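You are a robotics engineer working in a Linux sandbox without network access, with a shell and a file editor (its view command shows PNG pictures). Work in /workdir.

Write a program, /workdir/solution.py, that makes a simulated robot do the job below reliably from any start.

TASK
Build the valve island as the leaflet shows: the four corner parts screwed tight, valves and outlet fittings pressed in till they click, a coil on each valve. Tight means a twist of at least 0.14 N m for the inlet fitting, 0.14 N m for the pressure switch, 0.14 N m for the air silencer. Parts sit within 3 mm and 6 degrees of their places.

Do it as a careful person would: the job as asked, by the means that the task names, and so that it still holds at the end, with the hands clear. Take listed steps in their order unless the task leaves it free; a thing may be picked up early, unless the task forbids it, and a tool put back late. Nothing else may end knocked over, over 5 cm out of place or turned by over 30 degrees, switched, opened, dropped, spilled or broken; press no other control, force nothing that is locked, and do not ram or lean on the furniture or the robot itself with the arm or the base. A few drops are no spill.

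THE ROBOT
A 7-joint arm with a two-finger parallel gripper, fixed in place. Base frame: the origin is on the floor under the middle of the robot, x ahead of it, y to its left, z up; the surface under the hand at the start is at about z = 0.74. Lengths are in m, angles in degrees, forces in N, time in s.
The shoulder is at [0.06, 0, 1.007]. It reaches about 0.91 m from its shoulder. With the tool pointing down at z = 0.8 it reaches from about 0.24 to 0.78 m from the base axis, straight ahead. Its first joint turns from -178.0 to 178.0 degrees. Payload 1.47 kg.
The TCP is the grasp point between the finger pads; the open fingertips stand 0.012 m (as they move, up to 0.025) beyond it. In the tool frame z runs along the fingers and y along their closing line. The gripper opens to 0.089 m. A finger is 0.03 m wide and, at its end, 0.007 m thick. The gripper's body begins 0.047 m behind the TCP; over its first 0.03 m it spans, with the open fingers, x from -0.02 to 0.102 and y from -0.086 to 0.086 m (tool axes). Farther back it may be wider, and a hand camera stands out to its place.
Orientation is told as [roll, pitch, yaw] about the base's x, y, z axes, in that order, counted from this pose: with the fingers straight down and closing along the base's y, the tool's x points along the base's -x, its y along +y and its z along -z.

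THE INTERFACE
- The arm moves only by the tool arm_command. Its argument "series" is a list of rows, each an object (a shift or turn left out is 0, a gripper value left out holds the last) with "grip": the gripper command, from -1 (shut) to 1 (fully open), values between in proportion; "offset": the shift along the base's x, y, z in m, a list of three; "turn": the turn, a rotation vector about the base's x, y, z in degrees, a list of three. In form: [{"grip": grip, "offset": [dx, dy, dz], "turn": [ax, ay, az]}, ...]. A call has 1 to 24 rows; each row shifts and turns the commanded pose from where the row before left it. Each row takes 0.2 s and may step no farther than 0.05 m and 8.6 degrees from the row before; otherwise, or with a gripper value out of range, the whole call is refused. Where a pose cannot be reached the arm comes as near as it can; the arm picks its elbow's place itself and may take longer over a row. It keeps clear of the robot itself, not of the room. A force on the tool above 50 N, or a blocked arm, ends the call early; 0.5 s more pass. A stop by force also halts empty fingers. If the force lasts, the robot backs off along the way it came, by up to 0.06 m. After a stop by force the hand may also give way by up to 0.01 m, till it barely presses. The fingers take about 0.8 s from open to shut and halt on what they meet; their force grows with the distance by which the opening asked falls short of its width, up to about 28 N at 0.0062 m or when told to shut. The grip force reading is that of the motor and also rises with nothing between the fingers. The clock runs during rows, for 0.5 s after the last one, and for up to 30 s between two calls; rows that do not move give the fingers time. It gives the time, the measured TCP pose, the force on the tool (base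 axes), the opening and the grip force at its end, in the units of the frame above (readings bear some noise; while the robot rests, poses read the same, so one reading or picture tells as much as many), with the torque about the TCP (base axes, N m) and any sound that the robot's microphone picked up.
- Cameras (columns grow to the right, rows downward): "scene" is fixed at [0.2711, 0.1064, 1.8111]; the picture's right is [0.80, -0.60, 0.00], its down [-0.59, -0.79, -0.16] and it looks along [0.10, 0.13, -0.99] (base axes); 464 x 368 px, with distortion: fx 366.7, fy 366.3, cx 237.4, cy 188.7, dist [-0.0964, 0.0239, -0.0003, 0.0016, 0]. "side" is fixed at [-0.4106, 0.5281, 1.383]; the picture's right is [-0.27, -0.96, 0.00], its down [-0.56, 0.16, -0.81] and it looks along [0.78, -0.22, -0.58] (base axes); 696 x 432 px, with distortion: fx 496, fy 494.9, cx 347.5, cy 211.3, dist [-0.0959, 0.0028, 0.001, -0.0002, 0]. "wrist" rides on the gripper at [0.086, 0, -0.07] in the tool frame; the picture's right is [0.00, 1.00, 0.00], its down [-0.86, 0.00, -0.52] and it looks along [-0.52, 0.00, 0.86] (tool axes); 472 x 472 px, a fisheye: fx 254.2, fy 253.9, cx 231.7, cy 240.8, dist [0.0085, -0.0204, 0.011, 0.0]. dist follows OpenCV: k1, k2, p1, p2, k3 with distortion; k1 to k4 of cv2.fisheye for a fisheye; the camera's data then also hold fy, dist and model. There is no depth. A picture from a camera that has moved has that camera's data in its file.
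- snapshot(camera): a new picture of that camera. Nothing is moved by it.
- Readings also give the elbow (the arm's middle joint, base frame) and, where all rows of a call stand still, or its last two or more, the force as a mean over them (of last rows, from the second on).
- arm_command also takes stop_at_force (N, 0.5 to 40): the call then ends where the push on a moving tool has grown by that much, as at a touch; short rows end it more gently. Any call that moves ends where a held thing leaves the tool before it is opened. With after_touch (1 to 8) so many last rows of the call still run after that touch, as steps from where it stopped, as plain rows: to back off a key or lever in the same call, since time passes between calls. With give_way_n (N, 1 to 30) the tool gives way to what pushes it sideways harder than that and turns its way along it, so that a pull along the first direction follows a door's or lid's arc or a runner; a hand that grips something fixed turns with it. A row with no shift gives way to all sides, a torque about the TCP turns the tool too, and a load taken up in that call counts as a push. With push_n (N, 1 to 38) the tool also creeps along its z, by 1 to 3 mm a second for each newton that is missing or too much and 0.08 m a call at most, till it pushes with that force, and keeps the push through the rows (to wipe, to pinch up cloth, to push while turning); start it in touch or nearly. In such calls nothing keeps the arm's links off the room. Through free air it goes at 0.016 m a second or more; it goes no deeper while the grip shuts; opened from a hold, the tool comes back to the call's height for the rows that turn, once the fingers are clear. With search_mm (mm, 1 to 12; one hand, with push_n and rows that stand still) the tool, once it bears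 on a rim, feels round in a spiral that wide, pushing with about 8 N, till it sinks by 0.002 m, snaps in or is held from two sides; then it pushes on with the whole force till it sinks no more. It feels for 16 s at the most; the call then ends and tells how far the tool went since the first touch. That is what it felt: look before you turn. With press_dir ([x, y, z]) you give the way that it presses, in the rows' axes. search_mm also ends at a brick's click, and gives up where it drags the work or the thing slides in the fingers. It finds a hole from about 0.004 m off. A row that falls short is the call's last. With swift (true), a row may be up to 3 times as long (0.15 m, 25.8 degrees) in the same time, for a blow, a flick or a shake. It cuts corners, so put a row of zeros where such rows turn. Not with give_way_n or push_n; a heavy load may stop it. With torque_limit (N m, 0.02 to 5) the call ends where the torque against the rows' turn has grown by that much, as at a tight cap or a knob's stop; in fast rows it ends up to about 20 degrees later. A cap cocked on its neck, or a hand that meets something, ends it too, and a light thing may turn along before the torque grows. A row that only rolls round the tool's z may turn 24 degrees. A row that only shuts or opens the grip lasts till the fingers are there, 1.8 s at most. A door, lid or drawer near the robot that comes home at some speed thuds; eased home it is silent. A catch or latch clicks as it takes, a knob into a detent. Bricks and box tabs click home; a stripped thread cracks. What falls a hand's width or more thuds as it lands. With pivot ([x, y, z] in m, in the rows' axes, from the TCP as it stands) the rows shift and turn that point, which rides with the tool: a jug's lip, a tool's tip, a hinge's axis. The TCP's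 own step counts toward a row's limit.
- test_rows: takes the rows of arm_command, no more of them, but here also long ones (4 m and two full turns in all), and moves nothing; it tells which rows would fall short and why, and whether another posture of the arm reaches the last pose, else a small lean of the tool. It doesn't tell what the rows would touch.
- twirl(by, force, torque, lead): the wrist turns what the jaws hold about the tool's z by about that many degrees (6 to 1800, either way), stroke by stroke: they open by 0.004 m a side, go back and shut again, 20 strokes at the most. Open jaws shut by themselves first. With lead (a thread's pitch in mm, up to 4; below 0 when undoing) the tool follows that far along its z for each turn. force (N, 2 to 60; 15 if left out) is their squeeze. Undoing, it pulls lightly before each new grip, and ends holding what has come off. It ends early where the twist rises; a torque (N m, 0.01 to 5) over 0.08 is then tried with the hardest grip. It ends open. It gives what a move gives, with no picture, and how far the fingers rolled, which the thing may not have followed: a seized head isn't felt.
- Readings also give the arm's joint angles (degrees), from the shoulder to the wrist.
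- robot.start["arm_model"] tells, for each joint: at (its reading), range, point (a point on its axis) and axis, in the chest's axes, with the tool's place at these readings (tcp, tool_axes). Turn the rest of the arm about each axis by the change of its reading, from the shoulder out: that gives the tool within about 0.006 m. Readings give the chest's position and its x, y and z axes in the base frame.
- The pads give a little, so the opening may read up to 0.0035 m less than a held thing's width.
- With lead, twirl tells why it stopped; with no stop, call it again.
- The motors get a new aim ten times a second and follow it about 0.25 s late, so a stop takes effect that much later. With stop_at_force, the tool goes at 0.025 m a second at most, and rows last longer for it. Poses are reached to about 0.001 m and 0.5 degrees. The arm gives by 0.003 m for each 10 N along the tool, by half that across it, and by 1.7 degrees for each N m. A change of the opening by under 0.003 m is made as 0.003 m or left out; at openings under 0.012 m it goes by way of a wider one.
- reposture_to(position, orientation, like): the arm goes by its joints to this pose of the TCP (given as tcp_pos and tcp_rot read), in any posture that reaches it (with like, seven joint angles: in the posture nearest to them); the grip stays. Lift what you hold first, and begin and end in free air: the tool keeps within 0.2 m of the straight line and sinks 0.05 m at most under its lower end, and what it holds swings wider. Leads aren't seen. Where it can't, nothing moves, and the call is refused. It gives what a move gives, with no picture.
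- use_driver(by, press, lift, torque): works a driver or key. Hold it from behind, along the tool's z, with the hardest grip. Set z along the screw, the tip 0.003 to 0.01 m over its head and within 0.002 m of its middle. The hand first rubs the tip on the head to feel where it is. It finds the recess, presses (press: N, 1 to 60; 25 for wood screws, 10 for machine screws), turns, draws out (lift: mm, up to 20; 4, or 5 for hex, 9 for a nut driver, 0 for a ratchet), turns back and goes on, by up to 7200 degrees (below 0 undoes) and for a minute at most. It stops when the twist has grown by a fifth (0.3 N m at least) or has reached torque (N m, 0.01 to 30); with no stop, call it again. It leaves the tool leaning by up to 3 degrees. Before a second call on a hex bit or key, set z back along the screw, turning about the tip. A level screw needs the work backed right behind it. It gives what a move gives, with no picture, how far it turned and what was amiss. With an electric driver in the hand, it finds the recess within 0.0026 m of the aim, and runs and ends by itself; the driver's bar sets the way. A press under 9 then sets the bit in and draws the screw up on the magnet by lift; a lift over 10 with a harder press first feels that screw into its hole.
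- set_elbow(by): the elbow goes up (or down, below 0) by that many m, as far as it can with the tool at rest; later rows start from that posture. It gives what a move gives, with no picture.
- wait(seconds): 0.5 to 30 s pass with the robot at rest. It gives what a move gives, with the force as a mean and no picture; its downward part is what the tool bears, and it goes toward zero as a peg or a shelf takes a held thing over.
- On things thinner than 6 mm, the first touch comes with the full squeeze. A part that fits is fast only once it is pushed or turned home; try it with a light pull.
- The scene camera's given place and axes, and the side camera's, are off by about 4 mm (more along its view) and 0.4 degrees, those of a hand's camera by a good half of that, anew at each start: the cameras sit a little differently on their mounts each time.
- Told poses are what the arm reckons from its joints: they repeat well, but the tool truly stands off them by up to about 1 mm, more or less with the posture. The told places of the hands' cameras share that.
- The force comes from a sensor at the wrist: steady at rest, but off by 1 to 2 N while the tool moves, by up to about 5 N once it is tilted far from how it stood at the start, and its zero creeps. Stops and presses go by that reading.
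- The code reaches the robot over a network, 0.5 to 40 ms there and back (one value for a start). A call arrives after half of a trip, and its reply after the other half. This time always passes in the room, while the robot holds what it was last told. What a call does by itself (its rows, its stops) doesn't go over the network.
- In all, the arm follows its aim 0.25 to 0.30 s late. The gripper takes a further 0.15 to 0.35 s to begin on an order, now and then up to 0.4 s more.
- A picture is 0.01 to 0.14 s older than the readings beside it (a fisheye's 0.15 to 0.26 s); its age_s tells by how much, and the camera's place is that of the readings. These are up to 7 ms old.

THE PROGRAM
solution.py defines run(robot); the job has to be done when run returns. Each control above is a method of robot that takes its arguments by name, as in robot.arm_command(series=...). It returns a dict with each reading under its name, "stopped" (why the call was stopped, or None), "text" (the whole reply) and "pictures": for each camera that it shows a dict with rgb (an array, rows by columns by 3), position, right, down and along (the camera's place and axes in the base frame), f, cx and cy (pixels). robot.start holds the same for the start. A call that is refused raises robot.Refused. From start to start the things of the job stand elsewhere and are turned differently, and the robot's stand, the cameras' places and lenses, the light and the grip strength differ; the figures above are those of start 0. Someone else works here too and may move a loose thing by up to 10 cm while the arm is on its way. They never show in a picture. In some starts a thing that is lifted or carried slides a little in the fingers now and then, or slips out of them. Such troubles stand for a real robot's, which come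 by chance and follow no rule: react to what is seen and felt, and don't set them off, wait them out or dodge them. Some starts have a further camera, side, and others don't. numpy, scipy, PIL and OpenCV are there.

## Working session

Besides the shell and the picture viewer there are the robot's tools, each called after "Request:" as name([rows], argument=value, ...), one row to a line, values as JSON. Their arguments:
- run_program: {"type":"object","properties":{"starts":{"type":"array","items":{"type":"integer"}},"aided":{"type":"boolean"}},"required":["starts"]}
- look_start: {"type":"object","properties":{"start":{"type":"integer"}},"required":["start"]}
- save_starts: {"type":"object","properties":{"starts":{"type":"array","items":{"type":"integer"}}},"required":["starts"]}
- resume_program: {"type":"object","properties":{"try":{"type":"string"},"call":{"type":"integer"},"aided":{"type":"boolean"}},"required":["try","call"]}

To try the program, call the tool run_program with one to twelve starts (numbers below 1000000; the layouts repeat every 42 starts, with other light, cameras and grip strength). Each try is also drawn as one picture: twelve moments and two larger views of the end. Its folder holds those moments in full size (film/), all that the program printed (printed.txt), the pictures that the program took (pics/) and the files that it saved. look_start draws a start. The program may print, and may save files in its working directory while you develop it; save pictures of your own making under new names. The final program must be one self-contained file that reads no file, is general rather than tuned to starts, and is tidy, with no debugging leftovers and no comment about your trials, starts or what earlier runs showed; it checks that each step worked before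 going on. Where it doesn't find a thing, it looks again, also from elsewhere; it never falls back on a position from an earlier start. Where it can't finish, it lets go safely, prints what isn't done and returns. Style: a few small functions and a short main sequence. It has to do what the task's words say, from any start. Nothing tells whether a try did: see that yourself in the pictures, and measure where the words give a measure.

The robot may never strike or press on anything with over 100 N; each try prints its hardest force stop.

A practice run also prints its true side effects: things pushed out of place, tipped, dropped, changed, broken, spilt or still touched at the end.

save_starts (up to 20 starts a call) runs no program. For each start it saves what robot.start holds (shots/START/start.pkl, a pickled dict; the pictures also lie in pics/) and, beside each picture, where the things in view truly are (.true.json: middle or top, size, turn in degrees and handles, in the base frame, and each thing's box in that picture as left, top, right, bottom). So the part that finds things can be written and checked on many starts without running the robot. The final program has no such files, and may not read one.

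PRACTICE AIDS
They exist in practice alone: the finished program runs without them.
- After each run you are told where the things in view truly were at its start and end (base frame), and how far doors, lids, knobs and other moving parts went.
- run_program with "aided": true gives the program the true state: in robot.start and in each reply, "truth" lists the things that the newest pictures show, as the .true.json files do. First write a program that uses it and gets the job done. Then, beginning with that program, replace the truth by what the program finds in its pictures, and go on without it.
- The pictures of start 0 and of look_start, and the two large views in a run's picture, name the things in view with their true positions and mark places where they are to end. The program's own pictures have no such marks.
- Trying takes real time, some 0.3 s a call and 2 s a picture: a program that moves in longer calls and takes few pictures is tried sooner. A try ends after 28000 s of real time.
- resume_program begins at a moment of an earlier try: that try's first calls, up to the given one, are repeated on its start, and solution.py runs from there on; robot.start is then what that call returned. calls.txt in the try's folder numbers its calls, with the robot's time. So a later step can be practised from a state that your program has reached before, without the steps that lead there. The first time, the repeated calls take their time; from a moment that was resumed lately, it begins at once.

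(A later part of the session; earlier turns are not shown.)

Request:
run_program(starts=[1,5])

```text
start 1: the program ran to its end; ended at 735 s after 438 calls; force stops 0; side effects: none; picture: runs/013_start1/film.png
truly, at the start (base frame, m): valve manifold middle [0.436, 0.002, 0.753], turned 29.0 degrees; solenoid coil middle [0.432, 0.362, 0.767], turned 62.0 degrees; solenoid coil middle [0.431, 0.269, 0.767], turned 132.0 degrees; solenoid coil middle [0.355, 0.253, 0.767], turned -21.0 degrees; solenoid coil middle [0.325, 0.412, 0.767], turned 6.0 degrees; air valve middle [0.507, 0.41, 0.781], turned -88.0 degrees; outlet fitting middle [0.355, -0.206, 0.761], turned -89.0 degrees; outlet fitting middle [0.415, -0.205, 0.761], turned -89.0 degrees; air valve middle [0.512, 0.29, 0.781], turned -88.0 degrees; outlet fitting middle [0.355, -0.266, 0.761], turned -89.0 degrees; outlet fitting middle [0.415, -0.265, 0.761], turned -89.0 degrees; air valve middle [0.384, 0.154, 0.774], turned -15.0 degrees; outlet fitting middle [0.291, -0.333, 0.747], turned 175.0 degrees; outlet fitting middle [0.416, -0.325, 0.761], turned -89.0 degrees; air valve middle [0.421, 0.132, 0.751], turned 57.0 degrees; outlet fitting middle [0.298, -0.386, 0.747], turned -82.0 degrees
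truly, at the end (base frame, m): valve manifold middle [0.436, 0.002, 0.753], turned 29.0 degrees; solenoid coil middle [0.432, 0.362, 0.767], turned 62.0 degrees; solenoid coil middle [0.431, 0.269, 0.767], turned 132.0 degrees; solenoid coil middle [0.355, 0.253, 0.767], turned -21.0 degrees; solenoid coil middle [0.325, 0.412, 0.767], turned 6.0 degrees; air valve middle [0.381, -0.029, 0.793], turned 29.0 degrees; outlet fitting middle [0.355, -0.206, 0.761], turned -89.0 degrees; outlet fitting middle [0.356, 0.017, 0.773], turned 48.0 degrees; air valve middle [0.418, -0.009, 0.793], turned 29.0 degrees; outlet fitting middle [0.355, -0.266, 0.761], turned -89.0 degrees; outlet fitting middle [0.429, 0.058, 0.773], turned -15.0 degrees; air valve middle [0.455, 0.012, 0.793], turned 29.0 degrees; outlet fitting middle [0.291, -0.333, 0.747], turned 175.0 degrees; outlet fitting middle [0.393, 0.037, 0.773], turned 20.0 degrees; air valve middle [0.537, 0.267, 0.767], turned -160.0 degrees; outlet fitting middle [0.298, -0.386, 0.747], turned -82.0 degrees
red valve the arm stopped on its way: stopped in row 6: the held thing left the tool; the commanded pose is now the measured one
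t 735.1 real 689 cpu 154

start 5: the program ran to its end; ended at 421 s after 276 calls; force stops 0; side effects: vi valve0 is still touched; picture: runs/013_start5/film.png
truly, at the start (base frame, m): valve manifold middle [0.41, 0.375, 0.753], turned -46.0 degrees; solenoid coil middle [0.11, 0.429, 0.767], turned -89.0 degrees; solenoid coil middle [-0.004, 0.485, 0.751], turned 133.0 degrees; solenoid coil middle [0.12, 0.518, 0.767], turned 148.0 degrees; solenoid coil middle [0.207, 0.347, 0.751], turned 134.0 degrees; air valve middle [0.136, 0.645, 0.781], turned -45.0 degrees; outlet fitting middle [0.408, 0.064, 0.747], turned -172.0 degrees; outlet fitting middle [0.497, 0.155, 0.761], turned -44.0 degrees; air valve middle [0.221, 0.56, 0.781], turned -45.0 degrees; outlet fitting middle [0.505, 0.246, 0.747], turned 64.0 degrees; outlet fitting middle [0.54, 0.113, 0.761], turned -44.0 degrees; air valve middle [0.178, 0.602, 0.781], turned -45.0 degrees; outlet fitting middle [0.541, 0.028, 0.761], turned -44.0 degrees; outlet fitting middle [0.583, 0.071, 0.761], turned -44.0 degrees; air valve middle [0.263, 0.518, 0.781], turned -45.0 degrees; outlet fitting middle [0.519, -0.043, 0.747], turned -84.0 degrees
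truly, at the end (base frame, m): valve manifold middle [0.41, 0.375, 0.753], turned -46.0 degrees; solenoid coil middle [0.11, 0.429, 0.767], turned -89.0 degrees; solenoid coil middle [-0.004, 0.485, 0.751], turned 133.0 degrees; solenoid coil middle [0.12, 0.518, 0.767], turned 148.0 degrees; solenoid coil middle [0.207, 0.347, 0.751], turned 134.0 degrees; air valve middle [0.366, 0.421, 0.803], turned -45.0 degrees; outlet fitting middle [0.408, 0.064, 0.747], turned -172.0 degrees; outlet fitting middle [0.491, 0.366, 0.773], turned -143.0 degrees; air valve middle [0.221, 0.56, 0.781], turned -45.0 degrees; outlet fitting middle [0.505, 0.246, 0.747], turned 64.0 degrees; outlet fitting middle [0.462, 0.396, 0.773], turned -146.0 degrees; air valve middle [0.178, 0.602, 0.781], turned -45.0 degrees; outlet fitting middle [0.541, 0.028, 0.761], turned -44.0 degrees; outlet fitting middle [0.433, 0.426, 0.773], turned -24.0 degrees; air valve middle [0.263, 0.518, 0.781], turned -45.0 degrees; outlet fitting middle [0.519, -0.043, 0.747], turned -84.0 degrees
/workdir/main.py:189: RuntimeWarning: invalid value encountered in arccos
  near = np.flatnonzero((np.arccos(unit(centre) @ middle) < cone + np.arcsin(np.minimum(size, 1))) | (size > 1))
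green valve the green valve did not go in
t 420.7 real 399 cpu 64
```

```bash
cd /workdir; cat /tmp/top.txt | head -20; echo; cat runs/013_start1/log.txt | cut -c1-220
```

```text
top - 10:58:21 up  2:08,  0 users,  load average: 0.01, 0.33, 0.51
Tasks: 86 total, 2 running, 84 sleep, 0 d-sleep, 0 stopped, 0 zombie
%Cpu(s):  4.8 us,  2.4 sy,  0.0 ni, 92.9 id,  0.0 wa,  0.0 hi,  0.0 si,  0.0 st 
MiB Mem :   3984.7 total,   3436.0 free,    491.3 used,    275.7 buff/cache     
MiB Swap:      0.0 total,      0.0 free,      0.0 used.   3493.4 avail Mem 

  PID USER      PR  NI    VIRT    RES    SHR S  %CPU  %MEM     TIME+ COMMAND
 3362 agent     20   0  444408 136884  51240 R   9.8   3.4   0:02.08 python3.13
 3345 root      20   0       0      0      0 I   4.9   0.0   0:00.13 kdamond.0
 3359 agent     20   0   18992  15284   8756 S   4.9   0.4   0:00.11 python3.13
    1 root      10 -10   64772  13328   9148 S   0.0   0.3   0:19.20 process_a+
    2 root      20   0       0      0      0 S   0.0   0.0   0:00.00 kthreadd
    3 root      20   0       0      0      0 S   0.0   0.0   0:00.00 pool_work+
    4 root       0 -20       0      0      0 I   0.0   0.0   0:00.00 kworker/R+
    5 root       0 -20       0      0      0 I   0.0   0.0   0:00.00 kworker/R+

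[4 4] manifold 0.59 [436.3   0.9 767. ]
[24 39] elbow 13 -14.0 [-0.1 -0.5 -0.1]
[32 47] elbow 20 -11.4 [ 0.1 -0.1  0.1]
[38 53] survey 20 of 20 [('red valve', [425.0, 139.0, 751.0], np.float64(0.0), np.float64(0.76)), ('green valve', [507.0, 411.0, 773.0], np.float64(1.0), np.float64(0.86)), ('silencer', [657.0, -354.0, 752.0], np.float64
[38 53] MOUNT orange fitting [-63, 52, -9] real 83
[38 53]  plan orange fitting [ 415. -205.  763.] cost 0.23 True 26 [-30. 410. 787.  56.  -0.   0.] -> False
[42 89]   seen orange fitting [ 414.7 -205.4  747. ] up 1.0 moved 0.3 q 0.67 [0.79 0.85]
[45 96]   steer [ 0.13 -0.34 -0.22] [-0.36  0.1  -0.04]
[46 97]   steer [ 0.23 -0.44 -0.12] [ 0.17 -0.09 -0.04]
[47 98]   steer [-0.47  0.96 -0.52] [ 0.17 -0.09 -0.04]
[49 100]   grip 13.9 for 13.8 short 0 F [-0.35 -0.46 -0.35]
[50 100]   held off [-0.09 -1.25 -0.51]
[53 106]   manifold 0.92 [ 0.08 -0.28 -0.09] yaw -0.01
[55 110] elbow 30 -25.8 [-0.1  0.1 -0.7]
[58 113]   manifold 0.84 [0.05 0.05 0.4 ] yaw 0.05
[58 113]   in hand tight 0.57 [0.06 0.01 0.06] [ 0. -0.  0.]
[58 113]   in hand free 0.69 [-1.21  0.05  1.54] [ 0.  -0.7  0. ]
[59 114]   steer [0.16 0.34 0.28] [-0.38 -0.07  0.22]
[60 115]   steer [-0.14  0.14  0.18] [ 0.1  -0.2  -0.28]
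[63 121]   touch (0, 0) h 1.08 off [ 0.4  -0.45] F [ 0.3 -0.  -1.4] 
[64 122]   eased h 1.08 off [ 0.3  -0.42] F [ 0.2 -0.1 -1.5] 
[66 125]   press 15 h 1.08 off [ 0.37 -0.54] F [-0.2  0.1 -0.8] 
[67 127]   eased h 1.08 off [ 0.37 -0.54] F [-0.3  0.2 -0.7] 
[69 131]   press 28 h -2.62 off [ 1.08 -0.27] F [ -8.1   3.7 -26. ] : snap
[73 137]   manifold 0.89 [0.16 0.02 0.02] yaw -0.01
[73 137]   seated 0.58 [-0.01 -0.01 -0.73]
[73 137] MOUNT orange fitting [-21, 52, -9] real 134
[73 137]  plan orange fitting [ 416. -325.  763.] cost 0.1 True 26 [-42. 482. 787.  66.  -0.   0.] -> False
[77 144]   seen orange fitting [ 416.2 -325.1  747. ] up 1.0 moved 0.1 q 0.67 [0.77 0.82]
[80 150]   steer [ 0.08  0.06 -0.28] [ 0.13 -0.05  0.03]
[82 152]   grip 13.9 for 13.8 short 0 F [-0.39  0.05 -0.39]
[83 152]   held off [ 0.38 -0.35 -0.54]
[86 158]   manifold 0.94 [-0.07 -0.05 -0.21] yaw -0.0
[89 162]   manifold 0.8 [0.16 0.23 0.04] yaw 0.02
[89 162]   in hand tight 0.45 [ 0.1  -0.01  0.09] [-0. -0.  0.]
[89 162]   in hand free 0.66 [-0.71  0.11  1.03] [ 0.  -1.2  0. ]
[90 164]   steer [0.01 0.52 0.18] [ 0.16  0.18 -0.12]
[91 165]   steer [0.81 0.32 0.08] [ 0.08 -0.31 -0.11]
[92 166]   steer [-0.39 -0.38  0.08] [-0.26  0.33  0.37]
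[95 172]   touch (0, 0) h 0.18 off [-0.53  0.49] F [-0.  -0.2 -0.6] 
[96 173]   eased h 0.18 off [-0.46  0.42] F [-0.  -0.1 -0.5] 
[98 176]   press 15 h 0.18 off [-0.4   0.07] F [-0.3  0.3 -0.9] 
[99 177]   eased h 0.18 off [-0.4   0.07] F [-0.4  0.2 -0.7] 
[101 182]   press 28 h -2.92 off [0.04 0.48] F [ 0.6 -0.2  2.9] : snap
[105 187]   manifold 0.91 [-0.33 -0.42 -0.08] yaw -0.05
[105 187]   seated 0.69 [ 0.01  0.04 -0.82]
[105 187] MOUNT orange fitting [21, 52, -9] real 174
[105 187]  plan orange fitting [ 415. -265.  763.] cost 0.17 True 26 [-37. 443. 787.  64.  -0.   0.] -> False
[109 192]   seen orange fitting [ 415.5 -265.   747. ] up 1.0 moved 0.2 q 0.64 [0.74 0.83]
[112 198]   steer [ 0.01 -0.33  0.15] [-0.09 -0.02 -0.06]
[113 200]   steer [-0.09 -0.23  0.05] [-0.09 -0.02 -0.06]
[115 202]   grip 13.9 for 13.8 short 0 F [-0.17  0.13 -0.5 ]
[116 202]   held off [-0.26 -0.02  0.06]
[119 207]   manifold 0.93 [-0.23  0.49  0.15] yaw 0.02
[122 211]   manifold 0.83 [ 0.4  -0.53 -0.05] yaw -0.01
[122 211]   in hand tight 0.6 [0.03 0.02 0.03] [-0. -0.  0.]
[122 211]   in hand free 0.68 [-1.12  0.06  1.18] [ 0.  -1.4 -0. ]
[123 212]   steer [0.42 0.46 0.16] [-0.02 -0.03  0.03]
[124 213]   steer [ 0.02 -0.74  0.06] [-0.02 -0.03  0.03]
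[125 214]   steer [0.32 0.46 0.06] [-0.02 -0.03  0.13]
[128 219]   touch (0, 0) h 6.56 off [-0.38 -0.67] F [ 0.4  0.1 -0.2] 
[129 220]   eased h 6.56 off [-0.38 -0.67] F [ 0.3  0.1 -0.2] 
[131 223]   press 15 h 6.46 off [-0.48 -0.7 ] F [ 0.3 -0.1 -0.4] 
[132 224]   eased h 6.46 off [-0.48 -0.7 ] F [ 0.2 -0.1 -0.2] 
[134 229]   press 28 h 6.66 off [-0.28 -0.92] F [ 0.2  0.1 -0.1] 
[135 230]   eased h 6.56 off [-0.31 -0.74] F [ 0.2  0.1 -0.1] 
[137 236]   press 36 h -3.34 off [-0.35 -0.24] F [ -0.7  12.4 -29.5] : snap
[141 242]   manifold 0.87 [ 0.16  0.14 -0.17] yaw -0.02
[141 242]   seated 0.59 [-0.02 -0.01 -0.75]
[141 242] MOUNT orange fitting [63, 52, -9] real 219
[141 242]  plan orange fitting [ 417. -385.  763.] cost 0.04 True 26 [-47. 525. 787.  58.   0.   0.] -> False
[143 247] elbow 16 -25.0 [-1.  -0.2 -1.5]
[147 250]   seen orange fitting [ 416.7 -385.4  747. ] up 1.0 moved 0.6 q 0.65 [0.78 0.84]
[151 257]   grip 13.6 for 13.8 short 0 F [ 0.36  0.24 -0.41]
[152 257]   held off [ 0.05  0.06 -0.  ]
[155 264]   manifold 0.93 [ 0.16  0.   -0.07] yaw 0.03
[158 267]   manifold 0.8 [-0.19  0.12  0.29] yaw -0.0
[158 267]   in hand tight 0.4 [-0.    0.02  0.  ] [-0. -0.  0.]
[158 267]   in hand free 0.53 [-1.11  0.    1.34] [ 0.  -1.7  0. ]
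[159 269]   steer [ 0.2  -0.22 -0.39] [ 0.12 -0.45  0.24]
[160 270]   steer [0.3  0.88 0.51] [-0.22  0.17  0.24]
[161 271]   steer [-0.3  -0.62 -0.79] [-0.22  0.17 -0.26]
[164 276]   touch (0, 0) h 4.21 off [0.21 0.07] F [-0.4 -0.3  0.2] 
[165 277]   eased h 4.31 off [ 0.18 -0.02] F [-0.1 -0.2  0.1] 
[167 282]   press 15 h 1.11 off [-0.15 -0.29] F [ 0.2  0.6 -1.1] 
[168 283]   eased h 1.11 off [-0.24 -0.26] F [ 0.3  0.4 -0.9] 
[170 287]   press 28 h -0.39 off [-0.3 -0.4] F [ 0.4  3.  -2.3] : snap
[174 292]   manifold 0.89 [-0.3  -0.05 -0.15] yaw -0.02
[174 292]   seated 0.63 [ 0.07  0.   -0.7 ]
[174 292] MOUNT green valve [-63, 0, -9] real 262
[174 292]  plan green valve [507. 411. 773.] cost 0.0 True 34 [ 43. 607. 798. 140.  -0.   0.] -> False
[178 298]   seen green valve [506.4 409.9 747. ] up 1.0 moved 0.9 q 0.72 [0.64 0.67]
[181 305]   steer [ 0.1   0.49 -0.04] [-0.19 -0.18  0.14]
[182 306]   steer [-0.1  -0.61 -0.04] [-0.01  0.32 -0.36]
[183 307]   steer [ 0.7   0.19 -0.54] [ 0.31 -0.36  0.14]
[185 309]   grip 22.0 for 22.0 short 0 F [ 0.46  0.43 -0.45]
[186 309]   held off [-0.73  0.23 -0.69]
[189 316]   manifold 0.93 [0.18 0.37 0.1 ] yaw -0.02
[192 320]   manifold 0.89 [ 0.22 -0.1  -0.08] yaw 0.06
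[192 320]   in hand tight 0.53 [ 0.08 -0.25  0.08] [-0.  0. -0.]
[192 320]   in hand free 0.53 [-1.6  -0.13  1.36] [-0. -2. -0.]
[193 321]   steer [0.07 0.15 0.56] [-0.15  0.38 -0.34]
[194 322]   steer [-0.33 -0.05 -1.04] [ 0.23 -0.33  0.15]
[195 324]   steer [-0.23  0.15 -0.14] [-0.23 -0.12  0.15]
[198 327]   touch (0, 0) h 9.16 off [-0.36  0.33] F [-0.2 -0.  -0.7] 
[201 330]   steer [ 0.1   0.36 -0.04] [ 0.39  0.22 -0.35]
[202 331]   steer [-0.6  -0.64 -0.34] [-0.23 -0.12  0.15]
[203 332]   steer [0.   0.46 0.36] [-0.23 -0.12  0.15]
[206 336]   touch (0.9, 0) h 8.96 off [ 0.77 -0.07] F [-0.  -0.3 -0.7] 
[209 338]   steer [0.04 0.24 0.07] [ 0.39  0.22 -0.35]
[210 339]   steer [ 0.04  0.44 -0.13] [-0.23 -0.12  0.15]
[211 341]   steer [ 0.04  0.44 -0.13] [-0.23 -0.12  0.15]
[214 344]   touch (-0.9, 0) h 8.66 off [-1.06 -0.06] F [ 0.2 -0.2 -1.5] 
[217 347]   steer [0.88 0.22 0.56] [0.39 0.22 0.15]
[218 348]   steer [-0.62 -0.08  0.06] [-0.23 -0.12 -0.35]
[219 349]   steer [-0.32 -0.58 -0.04] [-0.07  0.42  0.16]
[222 353]   touch (0, 0.9) h 8.67 off [ 0.44 -0.36] F [-0.3 -1.2 -1.1] 
[225 355]   steer [ 0.26  0.18 -0.04] [ 0.08 -0.06  0.15]
[228 360]   touch (0, -0.9) h 7.96 off [ 0.01 -0.3 ] F [-0.7  0.9 -1.5] 
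[231 362]   steer [ 1.14  0.07 -0.44] [0.12 0.07 0.15]
[232 363]   steer [-0.66 -0.43  0.46] [-0.33  0.28 -0.34]
[233 364]   steer [-0.36  0.57 -0.94] [ 0.01 -0.33  0.15]
[236 368]   touch (1.8, 0) h 7.96 off [1.44 0.26] F [-0.3 -0.5 -1. ] 
[239 370]   steer [ 0.31  0.43 -0.13] [0.12 0.07 0.15]
[240 372]   steer [ 0.01 -0.47  0.37] [ 0.12  0.07 -0.35]
[241 373]   steer [0.01 0.43 0.07] [0.12 0.07 0.15]
[244 376]   touch (-1.8, 0) h 8.66 off [-1.36 -0.32] F [-0.6 -1.4 -0.7] 
[247 379]   steer [-0.72 -0.11 -0.34] [-0.49 -0.26  0.15]
[248 380]   steer [ 0.28 -0.61  0.46] [ 0.12  0.07 -0.35]
[249 381]   steer [0.28 0.69 0.06] [0.12 0.07 0.15]
[252 385]   touch (1, 1) h 8.86 off [1.57 1.51] F [ 0.1  0.2 -0.4] 
[255 387]   steer [-0.39 -0.15  0.07] [0.12 0.07 0.15]
[256 388]   steer [-0.39 -0.05  0.07] [0.12 0.07 0.15]
[257 390]   steer [ 0.61  0.45 -0.03] [ 0.   -0.33 -0.35]
[260 394]   touch (-1, 1) h 8.76 off [-1.12  2.44] F [-0.2 -0.4 -0.9] 
[263 396]   steer [-0.17 -0.05 -0.34] [-0.33  0.28  0.16]
[264 397]   steer [-0.27 -0.05  0.46] [0.21 0.12 0.15]
[265 398]   steer [-0.07 -0.05  0.16] [ 0.   -0.33 -0.35]
[268 402]   touch (1, -1) h 7.76 off [ 0.18 -0.38] F [-0.2 -0.4 -1.7] 
[269 404]   eased h 7.76 off [ 0.18 -0.38] F [-0.2 -0.4 -1.7] 
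[271 408]   press 15 h 4.66 off [-0.11 -0.25] F [-1.3  0.8 -1.1] 
[272 409]   eased h 4.66 off [-0.06 -0.33] F [-1.9  1.3 -0.8] 
[274 414]   press 28 h -0.04 off [-0.5  -0.52] F [-1.6  1.1 -1. ] : snap
[278 419]   manifold 0.91 [-0.32  0.14 -0.09] yaw -0.03
[278 419]   seated 0.61 [ 0.09 -0.09  0.17]
[278 419] MOUNT white valve [-21, 0, -9] real 387
[278 419]  plan white valve [512. 290. 774.] cost 0.01 True 34 [ 33. 537. 798. 150.  -0.  -0.] -> False
[282 425]   seen white valve [511.4 290.2 747. ] up 1.0 moved 0.4 q 0.55 [0.48 0.5 ]
[285 432]   steer [-0.18 -0.1  -0.  ] [-0.19 -0.05 -0.23]
[287 434]   grip 22.0 for 22.0 short 0 F [0.31 0.11 0.06]
[288 434]   held off [ 0.25 -0.24  0.24]
[291 441]   manifold 0.94 [-0.21 -0.28 -0.04] yaw 0.01
[294 445]   manifold 0.91 [0.53 0.09 0.17] yaw 0.01
[294 445]   in hand tight 0.53 [-0.18  0.02 -0.04] [-0.  -0.1  0. ]
[294 445]   in hand free 0.56 [-0.1  -0.05 -0.61] [-0.  -0.5  0. ]
[295 446]   steer [-0.21  0.94  0.81] [-0.08  0.11  0.25]
[296 447]   steer [ 0.59 -0.66 -0.49] [-0.29 -0.34 -0.25]
[297 448]   steer [-0.61 -0.06  0.21] [ 0.32 -0.01  0.25]
[300 453]   touch (0, 0) h 7.51 off [ 0.05 -0.42] F [-0.  -0.5 -1.3] 
[301 454]   eased h 7.51 off [ 0.   -0.33] F [-0.1 -0.5 -1.3] 
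[303 458]   press 15 h 4.61 off [-0.4  -0.21] F [-2.  -0.5 -0.8] 
[304 459]   eased h 4.71 off [-0.34 -0.27] F [-0.7 -0.1 -1. ] 
[306 464]   press 28 h -0.29 off [-0.77 -0.14] F [-2.7 -0.5 -0. ] : snap
[310 469]   manifold 0.92 [-0.36  0.23 -0.15] yaw 0.01
[310 469]   seated 0.61 [-0.08 -0.22  0.81]
[310 469] MOUNT green valve [21, 0, -9] real 435
[310 469]  plan green valve [383. 155. 765.] cost 1.25 True 66 [ 24. 356. 781. 126. -26. -15.] -> [ 30. 527. 786.  88.   0.  16.]
[312 487] elbow 86 34.0 [-0.9  0.6 -0.3]
[316 490]   seen green valve [372.9 169.4 745.8] up 0.841 moved 71.1 q 0.77 [0.11 0.49]
[316 490]  plan green valve [381. 158. 768.] cost 0.5 True 66 [ 25. 358. 776. 130. -18. -20.] -> [ 30. 527. 792. 290.   0.   8.]
[320 500]   seen green valve [372.3 169.6 745.8] up 0.829 moved 2.3 q 0.83 [0.09 0.55]
[323 506]   steer [0.62 0.13 0.04] [-0.1   0.05 -0.01]
[324 507]   steer [-0.38 -0.57  0.44] [-0.1   0.05 -0.01]
[325 509]   steer [-0.38  0.13 -0.66] [ 0.34 -0.09  0.01]
[327 511]   grip 53.9 for 54.0 short 0 F [0.45 0.18 0.25]
[328 511]   held off [ 0.09  0.07 -0.45]
[332 521]   in hand tight 0.72 [-0.38 -0.07 -0.27] [ 0.1 -0.  -0.1]
[332 521]   in hand free 0.73 [-0.41 -0.15  0.32] [ 0.1  1.3 -0.1]
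[334 524]   steer [0.31 0.38 0.42] [ 0.07 -0.07  0.01]
[335 525]   steer [-0.09 -0.72  0.22] [ 0.07 -0.07  0.01]
[336 526]   steer [ 0.41  0.28 -0.08] [ 0.07 -0.07  0.01]
[337 528]   set down [0.2 0.6 0.1] F [0.8 0.1 0.4]
[340 533]  plan green valve [517. 261. 782.] cost 0.01 True 34 [ 30. 527. 807. 200.  -0.  -0.] -> False
[344 539]   seen green valve [515.4 259.9 752.3] up 0.999 moved 5.4 q 0.82 [0.42 0.61]
[344 539]  plan green valve [516. 260. 779.] cost 0.0 True 34 [ 30. 527. 803. 200.  -1.  -2.] -> False
[348 544]   seen green valve [517.4 261.6 756. ] up 1.0 moved 5.5 q 0.78 [0.65 0.68]
[348 544]  plan green valve [517. 261. 782.] cost 0.01 True 34 [ 30. 527. 807. 200.  -0.   0.] -> False
[352 549]   seen green valve [516.3 261.5 754.9] up 1.0 moved 2.0 q 0.8 [0.42 0.69]
[355 556]   steer [ 0.02 -0.02 -0.47] [ 0.14 -0.08 -0.16]
[356 558]   steer [0.12 0.08 0.33] [-0.37  0.09 -0.16]
[358 560]   grip 22.0 for 22.0 short 0 F [0.54 0.16 0.14]
[359 560]   held off [ 0.47 -0.13  0.12]
[362 566]   manifold 0.92 [ 0.34 -0.05  0.04] yaw -0.02
[365 570]   manifold 0.85 [-0.46 -0.39  0.19] yaw 0.01
[365 570]   in hand tight 0.54 [-0.32 -0.04 -0.14] [-0.  -0.1  0. ]
[365 570]   in hand free 0.65 [-1.37  0.08  2.58] [-0.   0.9  0. ]
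[366 572]   steer [0.49 0.06 0.24] [ 0.45 -0.13 -0.38]
[367 573]   steer [ 0.39 -0.14 -0.06] [-0.05 -0.05  0.12]
[368 574]   steer [-0.51  0.16 -0.06] [-0.05 -0.05  0.12]
[371 579]   touch (0, 0) h 7.94 off [-0.23 -0.48] F [ 0.2 -2.4 -1. ] 
[374 581]   steer [ 0.35 -0.55 -0.05] [ 0.1  -0.32  0.12]
[375 582]   steer [-0.15  0.85 -0.05] [-0.24  0.3   0.12]
[376 583]   steer [ 0.45 -0.75  0.35] [ 0.3   0.14 -0.38]
[379 588]   touch (0.9, 0) h 7.34 off [ 0.83 -0.44] F [ 0.1 -0.4 -0.8] 
[380 589]   eased h 7.34 off [ 0.83 -0.44] F [ 0.1 -0.3 -0.7] 
[382 592]   press 15 h 7.34 off [ 0.82 -0.62] F [-0.4 -0.3 -1.2] 
[383 594]   eased h 7.34 off [ 0.82 -0.62] F [-0.4 -0.2 -1. ] 
[385 598]   press 28 h 7.24 off [ 1.65 -0.13] F [-0.3 -0.9 -1.7] 
[386 600]   eased h 7.24 off [ 1.65 -0.03] F [-0.5 -0.4 -1.9] 
[388 606]   press 36 h -4.16 off [ 1.11 -0.27] F [ -5.6  10.4 -26.8] : snap
[392 611]   manifold 0.88 [ 0.19 -0.06 -0.09] yaw -0.03
[392 611]   seated 0.67 [ 0.03  0.18 -0.79]
[392 611] MOUNT red valve [63, 0, -9] real 564
[392 611]  plan red valve [425. 139. 751.] cost 0.2 True 66 [ 21. 394. 767. 209.   0. -15.] -> [ 30. 529. 783. 220.  -0. -15.]
[396 633]   seen red valve [442.2 159.3 751.2] up -0.002 moved 59.1 q 0.69 [0.68 0.67]
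[396 633]  plan red valve [425. 139. 751.] cost 0.17 True 66 [ 21. 394. 766. 210.  -0. -10.] -> [ 30. 529. 782. 221.  -0. -10.]
[400 661]   seen red valve [442.2 159.4 751.4] up -0.002 moved 0.3 q 0.74 [0.65 0.65]
[403 668]   steer [ 0.1  -0.52 -0.44] [0.12 0.05 0.32]
[404 669]   steer [0.4  0.28 0.76] [ 0.12  0.05 -0.18]
[405 670]   steer [ 0.1   0.08 -0.64] [-0.39  0.21  0.26]
[407 673]   grip 53.9 for 54.0 short 0 F [ 0.97  0.32 -0.08]
[408 673]   held off [-0.05  0.1  -0.86]
[411 677]   in hand tight 0.74 [0.06 0.02 0.14] [-0.   0.1  0. ]
[411 677]   in hand free 0.78 [-0.6   0.02  0.71] [-0.   0.4  0. ]
[413 680]   steer [-0.3   0.59 -0.27] [-0.18  0.45  0.03]
[414 681]   steer [ 0.5  -0.21  0.53] [ 0.13 -0.18  0.02]
[415 682]   steer [-0.6  -0.01 -0.47] [ 0.13 -0.18  0.02]
[416 684]   set down [-0.4 -0.2  0.2] F [0.8 0.3 0.1]
[419 689]  plan red valve [517. 260. 767.] cost 1.3 True 66 [ 30. 525. 784.  41.  -0. -35.] -> [ 32. 527. 784.  88.   0.  55.]
[423 704]   seen red valve [525.4 285.1 766.9] up 0.001 moved 58.9 q 0.79 [0.64 0.65]
[423 704]  plan red valve [517. 260. 767.] cost 1.31 True 66 [ 30. 524. 784.  41.  -0. -35.] -> [ 28. 527. 784. 272.   0.  55.]
[427 714]   seen red valve [525.8 284.7 766.9] up 0.001 moved 0.6 q 0.78 [0.62 0.64]
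[430 721]   steer [ 0.13 -0.36 -0.19] [-0.37 -0.37 -0.37]
[431 722]   steer [-0.27  0.14 -0.19] [0.29 0.01 0.13]
[432 723]   steer [ 0.53 -0.16  0.91] [-0.21  0.1   0.18]
[434 726]   grip 53.9 for 54.0 short 0 F [ 0.93  0.2  -0.15]
[435 726]   held off [0.59 0.6  0.66]
[438 735] TROUBLE the arm stopped on its way: stopped in row 6: the held thing left the tool; the commanded pose is now the measured one
```

```bash
cd /workdir; cat src/g_job.py; cat solution.py; cat rec.py; cat build.sh
```

```text
# ---------------------------------------------------------------- taking and setting down

def lower(cell, goal, force, step=12):
    """Moves straight to a tool pose unless something is met; gives how far short of it the tool ended."""
    arm = cell.arm
    twist = Rotation.from_matrix(goal[:3, :3] @ arm.aim[:3, :3].T).as_rotvec(degrees=True)
    way = (goal - arm.aim)[:3, 3]
    n = int(max(np.linalg.norm(way) / step, np.linalg.norm(twist) / 4)) + 1
    shares = np.arange(1, n + 1)[:, None] / n
    stopped = arm.follow(nudged(arm.aim, shares * np.r_[way, twist]), rest=2, stop_at_force=force)
    if stopped and arm.width < 5:
        raise Trouble("the part slipped out")
    return np.linalg.norm((goal - arm.T)[:3, 3]) if stopped else 0


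def steer(cell, goal):
    """Brings the measured tool pose onto a goal close by."""
    arm = cell.arm
    for _ in range(3):
        if np.linalg.norm(apply(goal, 45 * np.array([Z, X])) - apply(arm.T, 45 * np.array([Z, X])), axis=1).max() < 0.4:
            break
        arm.follow([goal @ np.linalg.inv(arm.T) @ arm.aim], rest=2)
        log("  steer", (arm.T - goal)[:3, 3].round(2), Rotation.from_matrix(arm.T[:3, :3] @ goal[:3, :3].T).as_rotvec(degrees=True).round(2))  #DEV


def find_again(cell, part, views):
    """Updates a part's pose from fresh views and gives how far it is from where it was thought to be."""
    others = [other for other in cell.parts if other is not part]
    found = find_parts([part.kind], [cell.backdrop(view, part) for view in views], cell.ground(), cell.table, others, part.middle)
    if not found:
        raise Trouble(f"the {part.kind} is not where it was")
    T, before = found[0].T, apply(part.T, part.shape.hull)
    if part.family == "coil" and T[:3, 2] @ part.T[:3, 2] < 0 and abs(T[2, 2]) < 0.8:
        T = T @ pose(22 * Z, about(X, 180))
    if part.family != "valve":
        T[:3, :3] = swing(part.T[:3, 2], T[:3, 2]) @ part.T[:3, :3]
    part.T = T
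    moved = np.linalg.norm(apply(T, part.shape.hull) - before, axis=1).max()
    log("  seen", part.kind, part.T[:3, 3].round(1), "up", round(T[2, 2], 3), "moved", round(moved, 1), "q", round(found[0].quality, 2), np.round(found[0].info, 2))  #DEV
    return moved


def take(cell, part, grasp):
    """Looks at the part from close by and grasps it. Gives False if it lies otherwise than the grasp was planned for."""
    arm, goal = cell.arm, part.T @ grasp.T
    polar = to_polar(goal)
    views = [cell.look(part.middle, 150, polar[0] + polar[3], grasp.opening)]
    cell.go([backed_off(goal, 45)], grasp.opening)
    views.append(cell.snap())
    if find_again(cell, part, views) > 4:
        return False
    level = (part.T @ grasp.T)[2, 3]
    fit(part, views, cell.things(part), (1, 1, 0.6, 0.3, 0.3, 2), (1.5, 1.5))
    goal = part.T @ grasp.T
    goal[2, 3] = (goal[2, 3] + level) / 2
    lower(cell, backed_off(goal, 35), 6)
    short = lower(cell, goal, 6)
    if short > 3:
        raise Trouble("the fingers met something beside the part")
    steer(cell, goal if not short else backed_off(arm.T, 0.7))
    arm.grip(0)
    arm.follow([], rest=2)
    log("  grip", round(arm.width, 1), "for", round(grasp.width, 1), "short", round(short, 1), "F", arm.force)  #DEV
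    if arm.width < 5 or (grasp.square and abs(arm.width - grasp.width) > 4.5):
        raise Trouble(f"the {part.kind} was not grasped as planned")
    held = np.linalg.inv(cell.snap().hand.T) @ part.T
    log("  held off", (held - np.linalg.inv(grasp.T))[:3, 3].round(2))  #DEV
    if grasp.square:
        held[:3, :3] = swing(held[:3, :3] @ grasp.T[:3, 1], Y) @ held[:3, :3]
        held[1, 3] = np.linalg.inv(grasp.T)[1, 3]
    cell.held = Thing(part.kind, held)
    cell.parts.remove(part)
    return True


def lift(cell, distance=30):
    if lower(cell, backed_off(cell.arm.aim, distance), 25, 20) > 3:
        raise Trouble("the hand is held back")


def let_go(cell, opening):
    """Opens the jaws and rises; what they held counts as a loose part again."""
    part = Thing(cell.held.kind, cell.arm.T @ cell.held.T)
    cell.parts.append(part)
    cell.held = None
    cell.arm.grip(opening)
    cell.arm.follow([], rest=2)
    lift(cell, 45)
    return part


def look_in_hand(cell, view):
    """Updates the held part's pose in the jaws; gives how far it has slid."""
    part, tool = Thing(cell.held.kind, view.hand.T @ cell.held.T), view.hand.T
    others, before = [cell.table, *cell.things()], apply(part.T, part.shape.hull)
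    quality = fit(part, [view], others, (0.3, 0.3, 0.3, 0.2, 0.4, 0.2), (2, 1.5), axes=tool[:3, :3])
    loose = Thing(part.kind, view.hand.T @ cell.held.T)
    free = fit(loose, [view], others, (4, 0.3, 4, 0.2, 6, 0.2), (6, 3, 1.5, 1.5), axes=tool[:3, :3])
    for name, q, p in (("tight", quality, part), ("free", free, loose)):  #DEV
        d = np.linalg.inv(tool) @ p.T  #DEV
        log("  in hand", name, round(q, 2), (d - cell.held.T)[:3, 3].round(2), Rotation.from_matrix(d[:3, :3] @ cell.held.T[:3, :3].T).as_rotvec(degrees=True).round(1))  #DEV
    if free > quality + 0.15:
        part = loose
    cell.held.T = np.linalg.inv(tool) @ part.T
    return np.linalg.norm(apply(part.T, part.shape.hull) - before, axis=1).max()


def set_down(cell, T, grasp):
    """Carries the held part to a pose on a tray and leaves it there."""
    cell.go([backed_off(T @ np.linalg.inv(cell.held.T), 22)])
    if grasp.square:
        look_in_hand(cell, cell.snap())
    goal = T @ np.linalg.inv(cell.held.T)
    if not lower(cell, pose(4 * Z) @ goal, 4):
        steer(cell, pose(4 * Z) @ goal)
        lower(cell, pose(-12 * Z) @ cell.arm.aim, 3, 0.8)
    log("  set down", (cell.arm.T - goal)[:3, 3].round(1), "F", cell.arm.force)  #DEV
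    part = let_go(cell, grasp.opening)
    part.T = at_rest(part, cell.ground())


# ---------------------------------------------------------------- mounting

SEATS = [("silencer", -113, 40, -SUNK), ("silencer", 113, 40, -SUNK), ("inlet", -113, -40, -SUNK), ("switch", 113, -40, -SUNK),
         *[("orange fitting", x, 52, -SUNK) for x in STATIONS],
         *[(f"{colour} valve", x, 0, -SUNK) for colour, x in zip(("green", "white", "green", "red"), STATIONS)],
         *[("coil", x, 12, 33.5) for x in STATIONS], *[("blue fitting", x, -52, -SUNK) for x in STATIONS]]
ENTRY = {"coil": 26.5}


def locate_manifold(cell, views):
    """Fits the manifold to its rings in close views."""
    manifold = cell.manifold
    before, manifold.T = manifold.T, pose(manifold.T[:3, 3] * [1, 1, 0] + (TABLE + 27) * Z, manifold.T[:3, :3])
    load = [Thing("hand", view.hand.T @ cell.held.T, cell.held.shape) for view in views[-1:] if cell.held]
    quality = fit(manifold, views, cell.things(manifold) + load, (3, 3, 0.7, 0, 0, 1.5), (5, 2, 1.5, 1.5), RING_PIECES)
    log("  manifold", round(quality, 2), (manifold.T - before)[:3, 3].round(2), "yaw", round(np.degrees((manifold.T[:3, :3] @ before[:3, :3].T)[1, 0]), 2))  #DEV
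    if quality < 0.35:
        manifold.T = before
        raise Trouble("the manifold is not where it was")


def height(cell, seat):
    """How far the held part stands above its seat."""
    return (cell.arm.T @ cell.held.T - cell.manifold.T @ seat)[2, 3]


def state(cell, seat, zero):  #DEV
    R = cell.arm.T[:3, :3]  #DEV
    return f"h {height(cell, seat):.2f} off {(R.T @ (cell.arm.T @ cell.held.T - cell.manifold.T @ seat)[:3, 3])[:2].round(2)} F {(R.T @ (cell.arm.force - zero)).round(1)} {cell.arm.heard}"  #DEV


def enter(cell, seat):
    """Brings the held part over its seat and lowers it into the mouth. Gives the force reading of the free hand."""
    arm, entry = cell.arm, ENTRY.get(cell.held.family, SUNK)

    def above(h):
        return pose(h * Z) @ cell.manifold.T @ seat @ np.linalg.inv(cell.held.T)

    polar = to_polar(above(0))
    locate_manifold(cell, [cell.look(spot(cell.manifold.T, seat[:3, 3] * [0.7, 0.7, 0]), 165, polar[0] + polar[3])])
    cell.go([above(entry + 25)])
    lower(cell, above(entry + 4), 4)
    view = cell.snap()
    locate_manifold(cell, [view])
    look_in_hand(cell, view)
    for offset in (0, 0), (0.9, 0), (-0.9, 0), (0, 0.9), (0, -0.9), (1.8, 0), (-1.8, 0), (1, 1), (-1, 1), (1, -1), (-1, -1):
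        steer(cell, above(entry + 2) @ pose([*offset, 0]))
        arm.follow([], rest=3)
        zero, arm.heard = arm.force, ""
        lower(cell, pose(-(entry + 3) * Z) @ arm.aim, 4, 1 if entry < 20 else 2)
        arm.follow([], rest=3)
        log("  touch", offset, state(cell, seat, zero))  #DEV
        if height(cell, seat) < entry - 1.2:
            return zero
        cell.snap()  #DEV
        arm.shift(Z * (entry + 2 - height(cell, seat)), rest=2)
    raise Trouble(f"the {cell.held.kind} did not go in")


def press_home(cell, seat, zero):
    arm = cell.arm
    for force in (15, 28, 36):
        arm.shift((arm.force - zero) * [0.15, 0.15, 0], rest=3)
        log("  eased", state(cell, seat, zero))  #DEV
        lower(cell, pose(-(height(cell, seat) + force / 3 + 2) * Z) @ arm.aim, force, 1)
        arm.follow([], rest=3)
        log("  press", force, state(cell, seat, zero))  #DEV
        if arm.heard:
            return
    raise Trouble(f"the {cell.held.kind} did not click")


def screw_tight(cell, seat):
    for _ in range(4):
        reading = cell.arm.call("twirl", by=1800, force=20, torque=0.2, lead=2.0)
        log("  twirl", state(cell, seat, 0), reading["joint angles"], [line for line in reading["text"].split("\n") if line.split(":")[0] in ("fingers rolled", "strokes", "stopped", "heard")])  #DEV
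        if "torque" in (reading["stopped"] or ""):
            return
    raise Trouble(f"the {cell.held.kind} did not come tight")


def check_seated(cell, part, seat):
    """Looks whether a part that has been let go sits in its seat."""
    view = cell.snap()
    locate_manifold(cell, [view])
    wanted = cell.manifold.T @ seat
    part.T = wanted
    quality = fit(part, [view], [cell.table, *cell.things(part)], (0.3, 0.3, 4, 0.5, 0.5, 0.5), (5, 2, 1.5))
    log("  seated", round(quality, 2), (part.T - wanted)[:3, 3].round(2))  #DEV
    if quality < 0.3 or abs((part.T - wanted)[2, 3]) > 2:
        raise Trouble(f"the {part.kind} is not seated")


def mount(cell, kind, at):
    """Fetches a part of a kind, standing it up on a tray first where need be, and mounts it at a place of the manifold."""
    seat = pose(at)
    for _ in range(10):
        parts = sorted((part for part in cell.parts if part.kind == kind), key=lambda part: -round(part.T[2, 2], 1))
        if not parts:
            raise Trouble(f"no {kind} was found")
        neighbours = [other for other in cell.parts if other not in parts and any(np.linalg.norm(other.middle - p.middle) < 70 for p in parts)]
        for part in parts + neighbours:
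            grasp, place = plan_move(cell, part, seat if part in parts else None)
            if grasp:
                break
        else:
            raise Trouble(f"no way to take a {kind}")
        log(" plan", part.kind, part.middle.round(), "cost", round(grasp.cost, 2), grasp.square, round(grasp.opening), to_polar(part.T @ grasp.T).round(), "->", place is not None and to_polar(place @ grasp.T).round())  #DEV
        if not take(cell, part, grasp):
            continue
        lift(cell)
        if place is None:
            break
        set_down(cell, place, grasp)
    else:
        raise Trouble(f"no {kind} could be stood up")
    seat = seat_poses(cell, part, grasp, seat)[0]
    zero = enter(cell, seat)
    if part.family in ("valve", "fitting"):
        press_home(cell, seat, zero)
    elif part.family != "coil":
        screw_tight(cell, seat)
    part = let_go(cell, grasp.width + 7)
    check_seated(cell, part, seat)
    cell.parts.remove(part)
    cell.manifold.shape = cell.manifold.shape.plus(part.shape, at)
import sys; sys.path.insert(0,'/workdir')
import main
from main import *
from rec import Rec
import time,pickle,os,traceback
def run(robot):
    robot=Rec(robot); t0=time.time(); f=open('log.txt','w')
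    def log(*a): print(f'[{robot.n} {robot.t:.0f}]',*a,file=f,flush=True)
    main.log=log
    cell=Cell(robot); arm=cell.arm
    guess=work_azimuth(robot.start['pictures']['scene'])
    arm.shift(Z*max(0,1070-arm.T[2,3])); arm.repost(from_polar([guess,410,1090,90,0,0]))
    views=find_furniture(cell,guess); calibrate(cell,views)
    survey(cell,[s[0] for s in SEATS],views)
    for kind,*at in SEATS[4:]+SEATS[:4]:
        robot.save(cell)
        log('MOUNT',kind,at,'real',round(time.time()-t0))
        try: mount(cell,kind,at)
        except Trouble as e:
            log('TROUBLE',e); print(kind,e); break
    print('t',robot.t,'real',round(time.time()-t0),'cpu',round(time.process_time()))
"""dev only: records every call"""
import pickle,time,cv2,numpy as np,os
class Rec:
    def __init__(s,robot):
        s._r=robot; s.start=robot.start; s.Refused=robot.Refused; s._f=open('log.pkl','wb'); s.n=0; s.t=0
        pickle.dump(('start',{},pack(robot.start)),s._f)
    def __getattr__(s,name):
        def call(**kw):
            try: r=getattr(s._r,name)(**kw)
            except s._r.Refused as e:
                pickle.dump((name,kw,{'refused':str(e)}),s._f); s._f.flush(); raise
            s.n+=1; s.t=r.get('t',s.t); pickle.dump((name,kw,pack(r)),s._f); s._f.flush(); return r
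        return call
    def save(s,cell):
        r,cell.robot,cell.arm.robot=cell.robot,None,None
        s.note('cell',s.n,pickle.dumps(cell)); cell.robot=cell.arm.robot=r
    def note(s,*a): pickle.dump(('note',{},a),s._f); s._f.flush()
def pack(r):
    r=dict(r); r['pictures']={k:{**v,'rgb':cv2.imencode('.png',v['rgb'])[1]} for k,v in r.get('pictures',{}).items()}; return r
def read(folder):
    out=[]
    with open(folder+'/log.pkl','rb') as f:
        while True:
            try: n,kw,r=pickle.load(f)
            except Exception: break
            if n!='note':
                for v in r.get('pictures',{}).values(): v['rgb']=cv2.imdecode(v['rgb'],1)
            out.append((n,kw,r))
    return out
#!/bin/sh
cd /workdir; cat src/[a-z]_*.py > main.py
```

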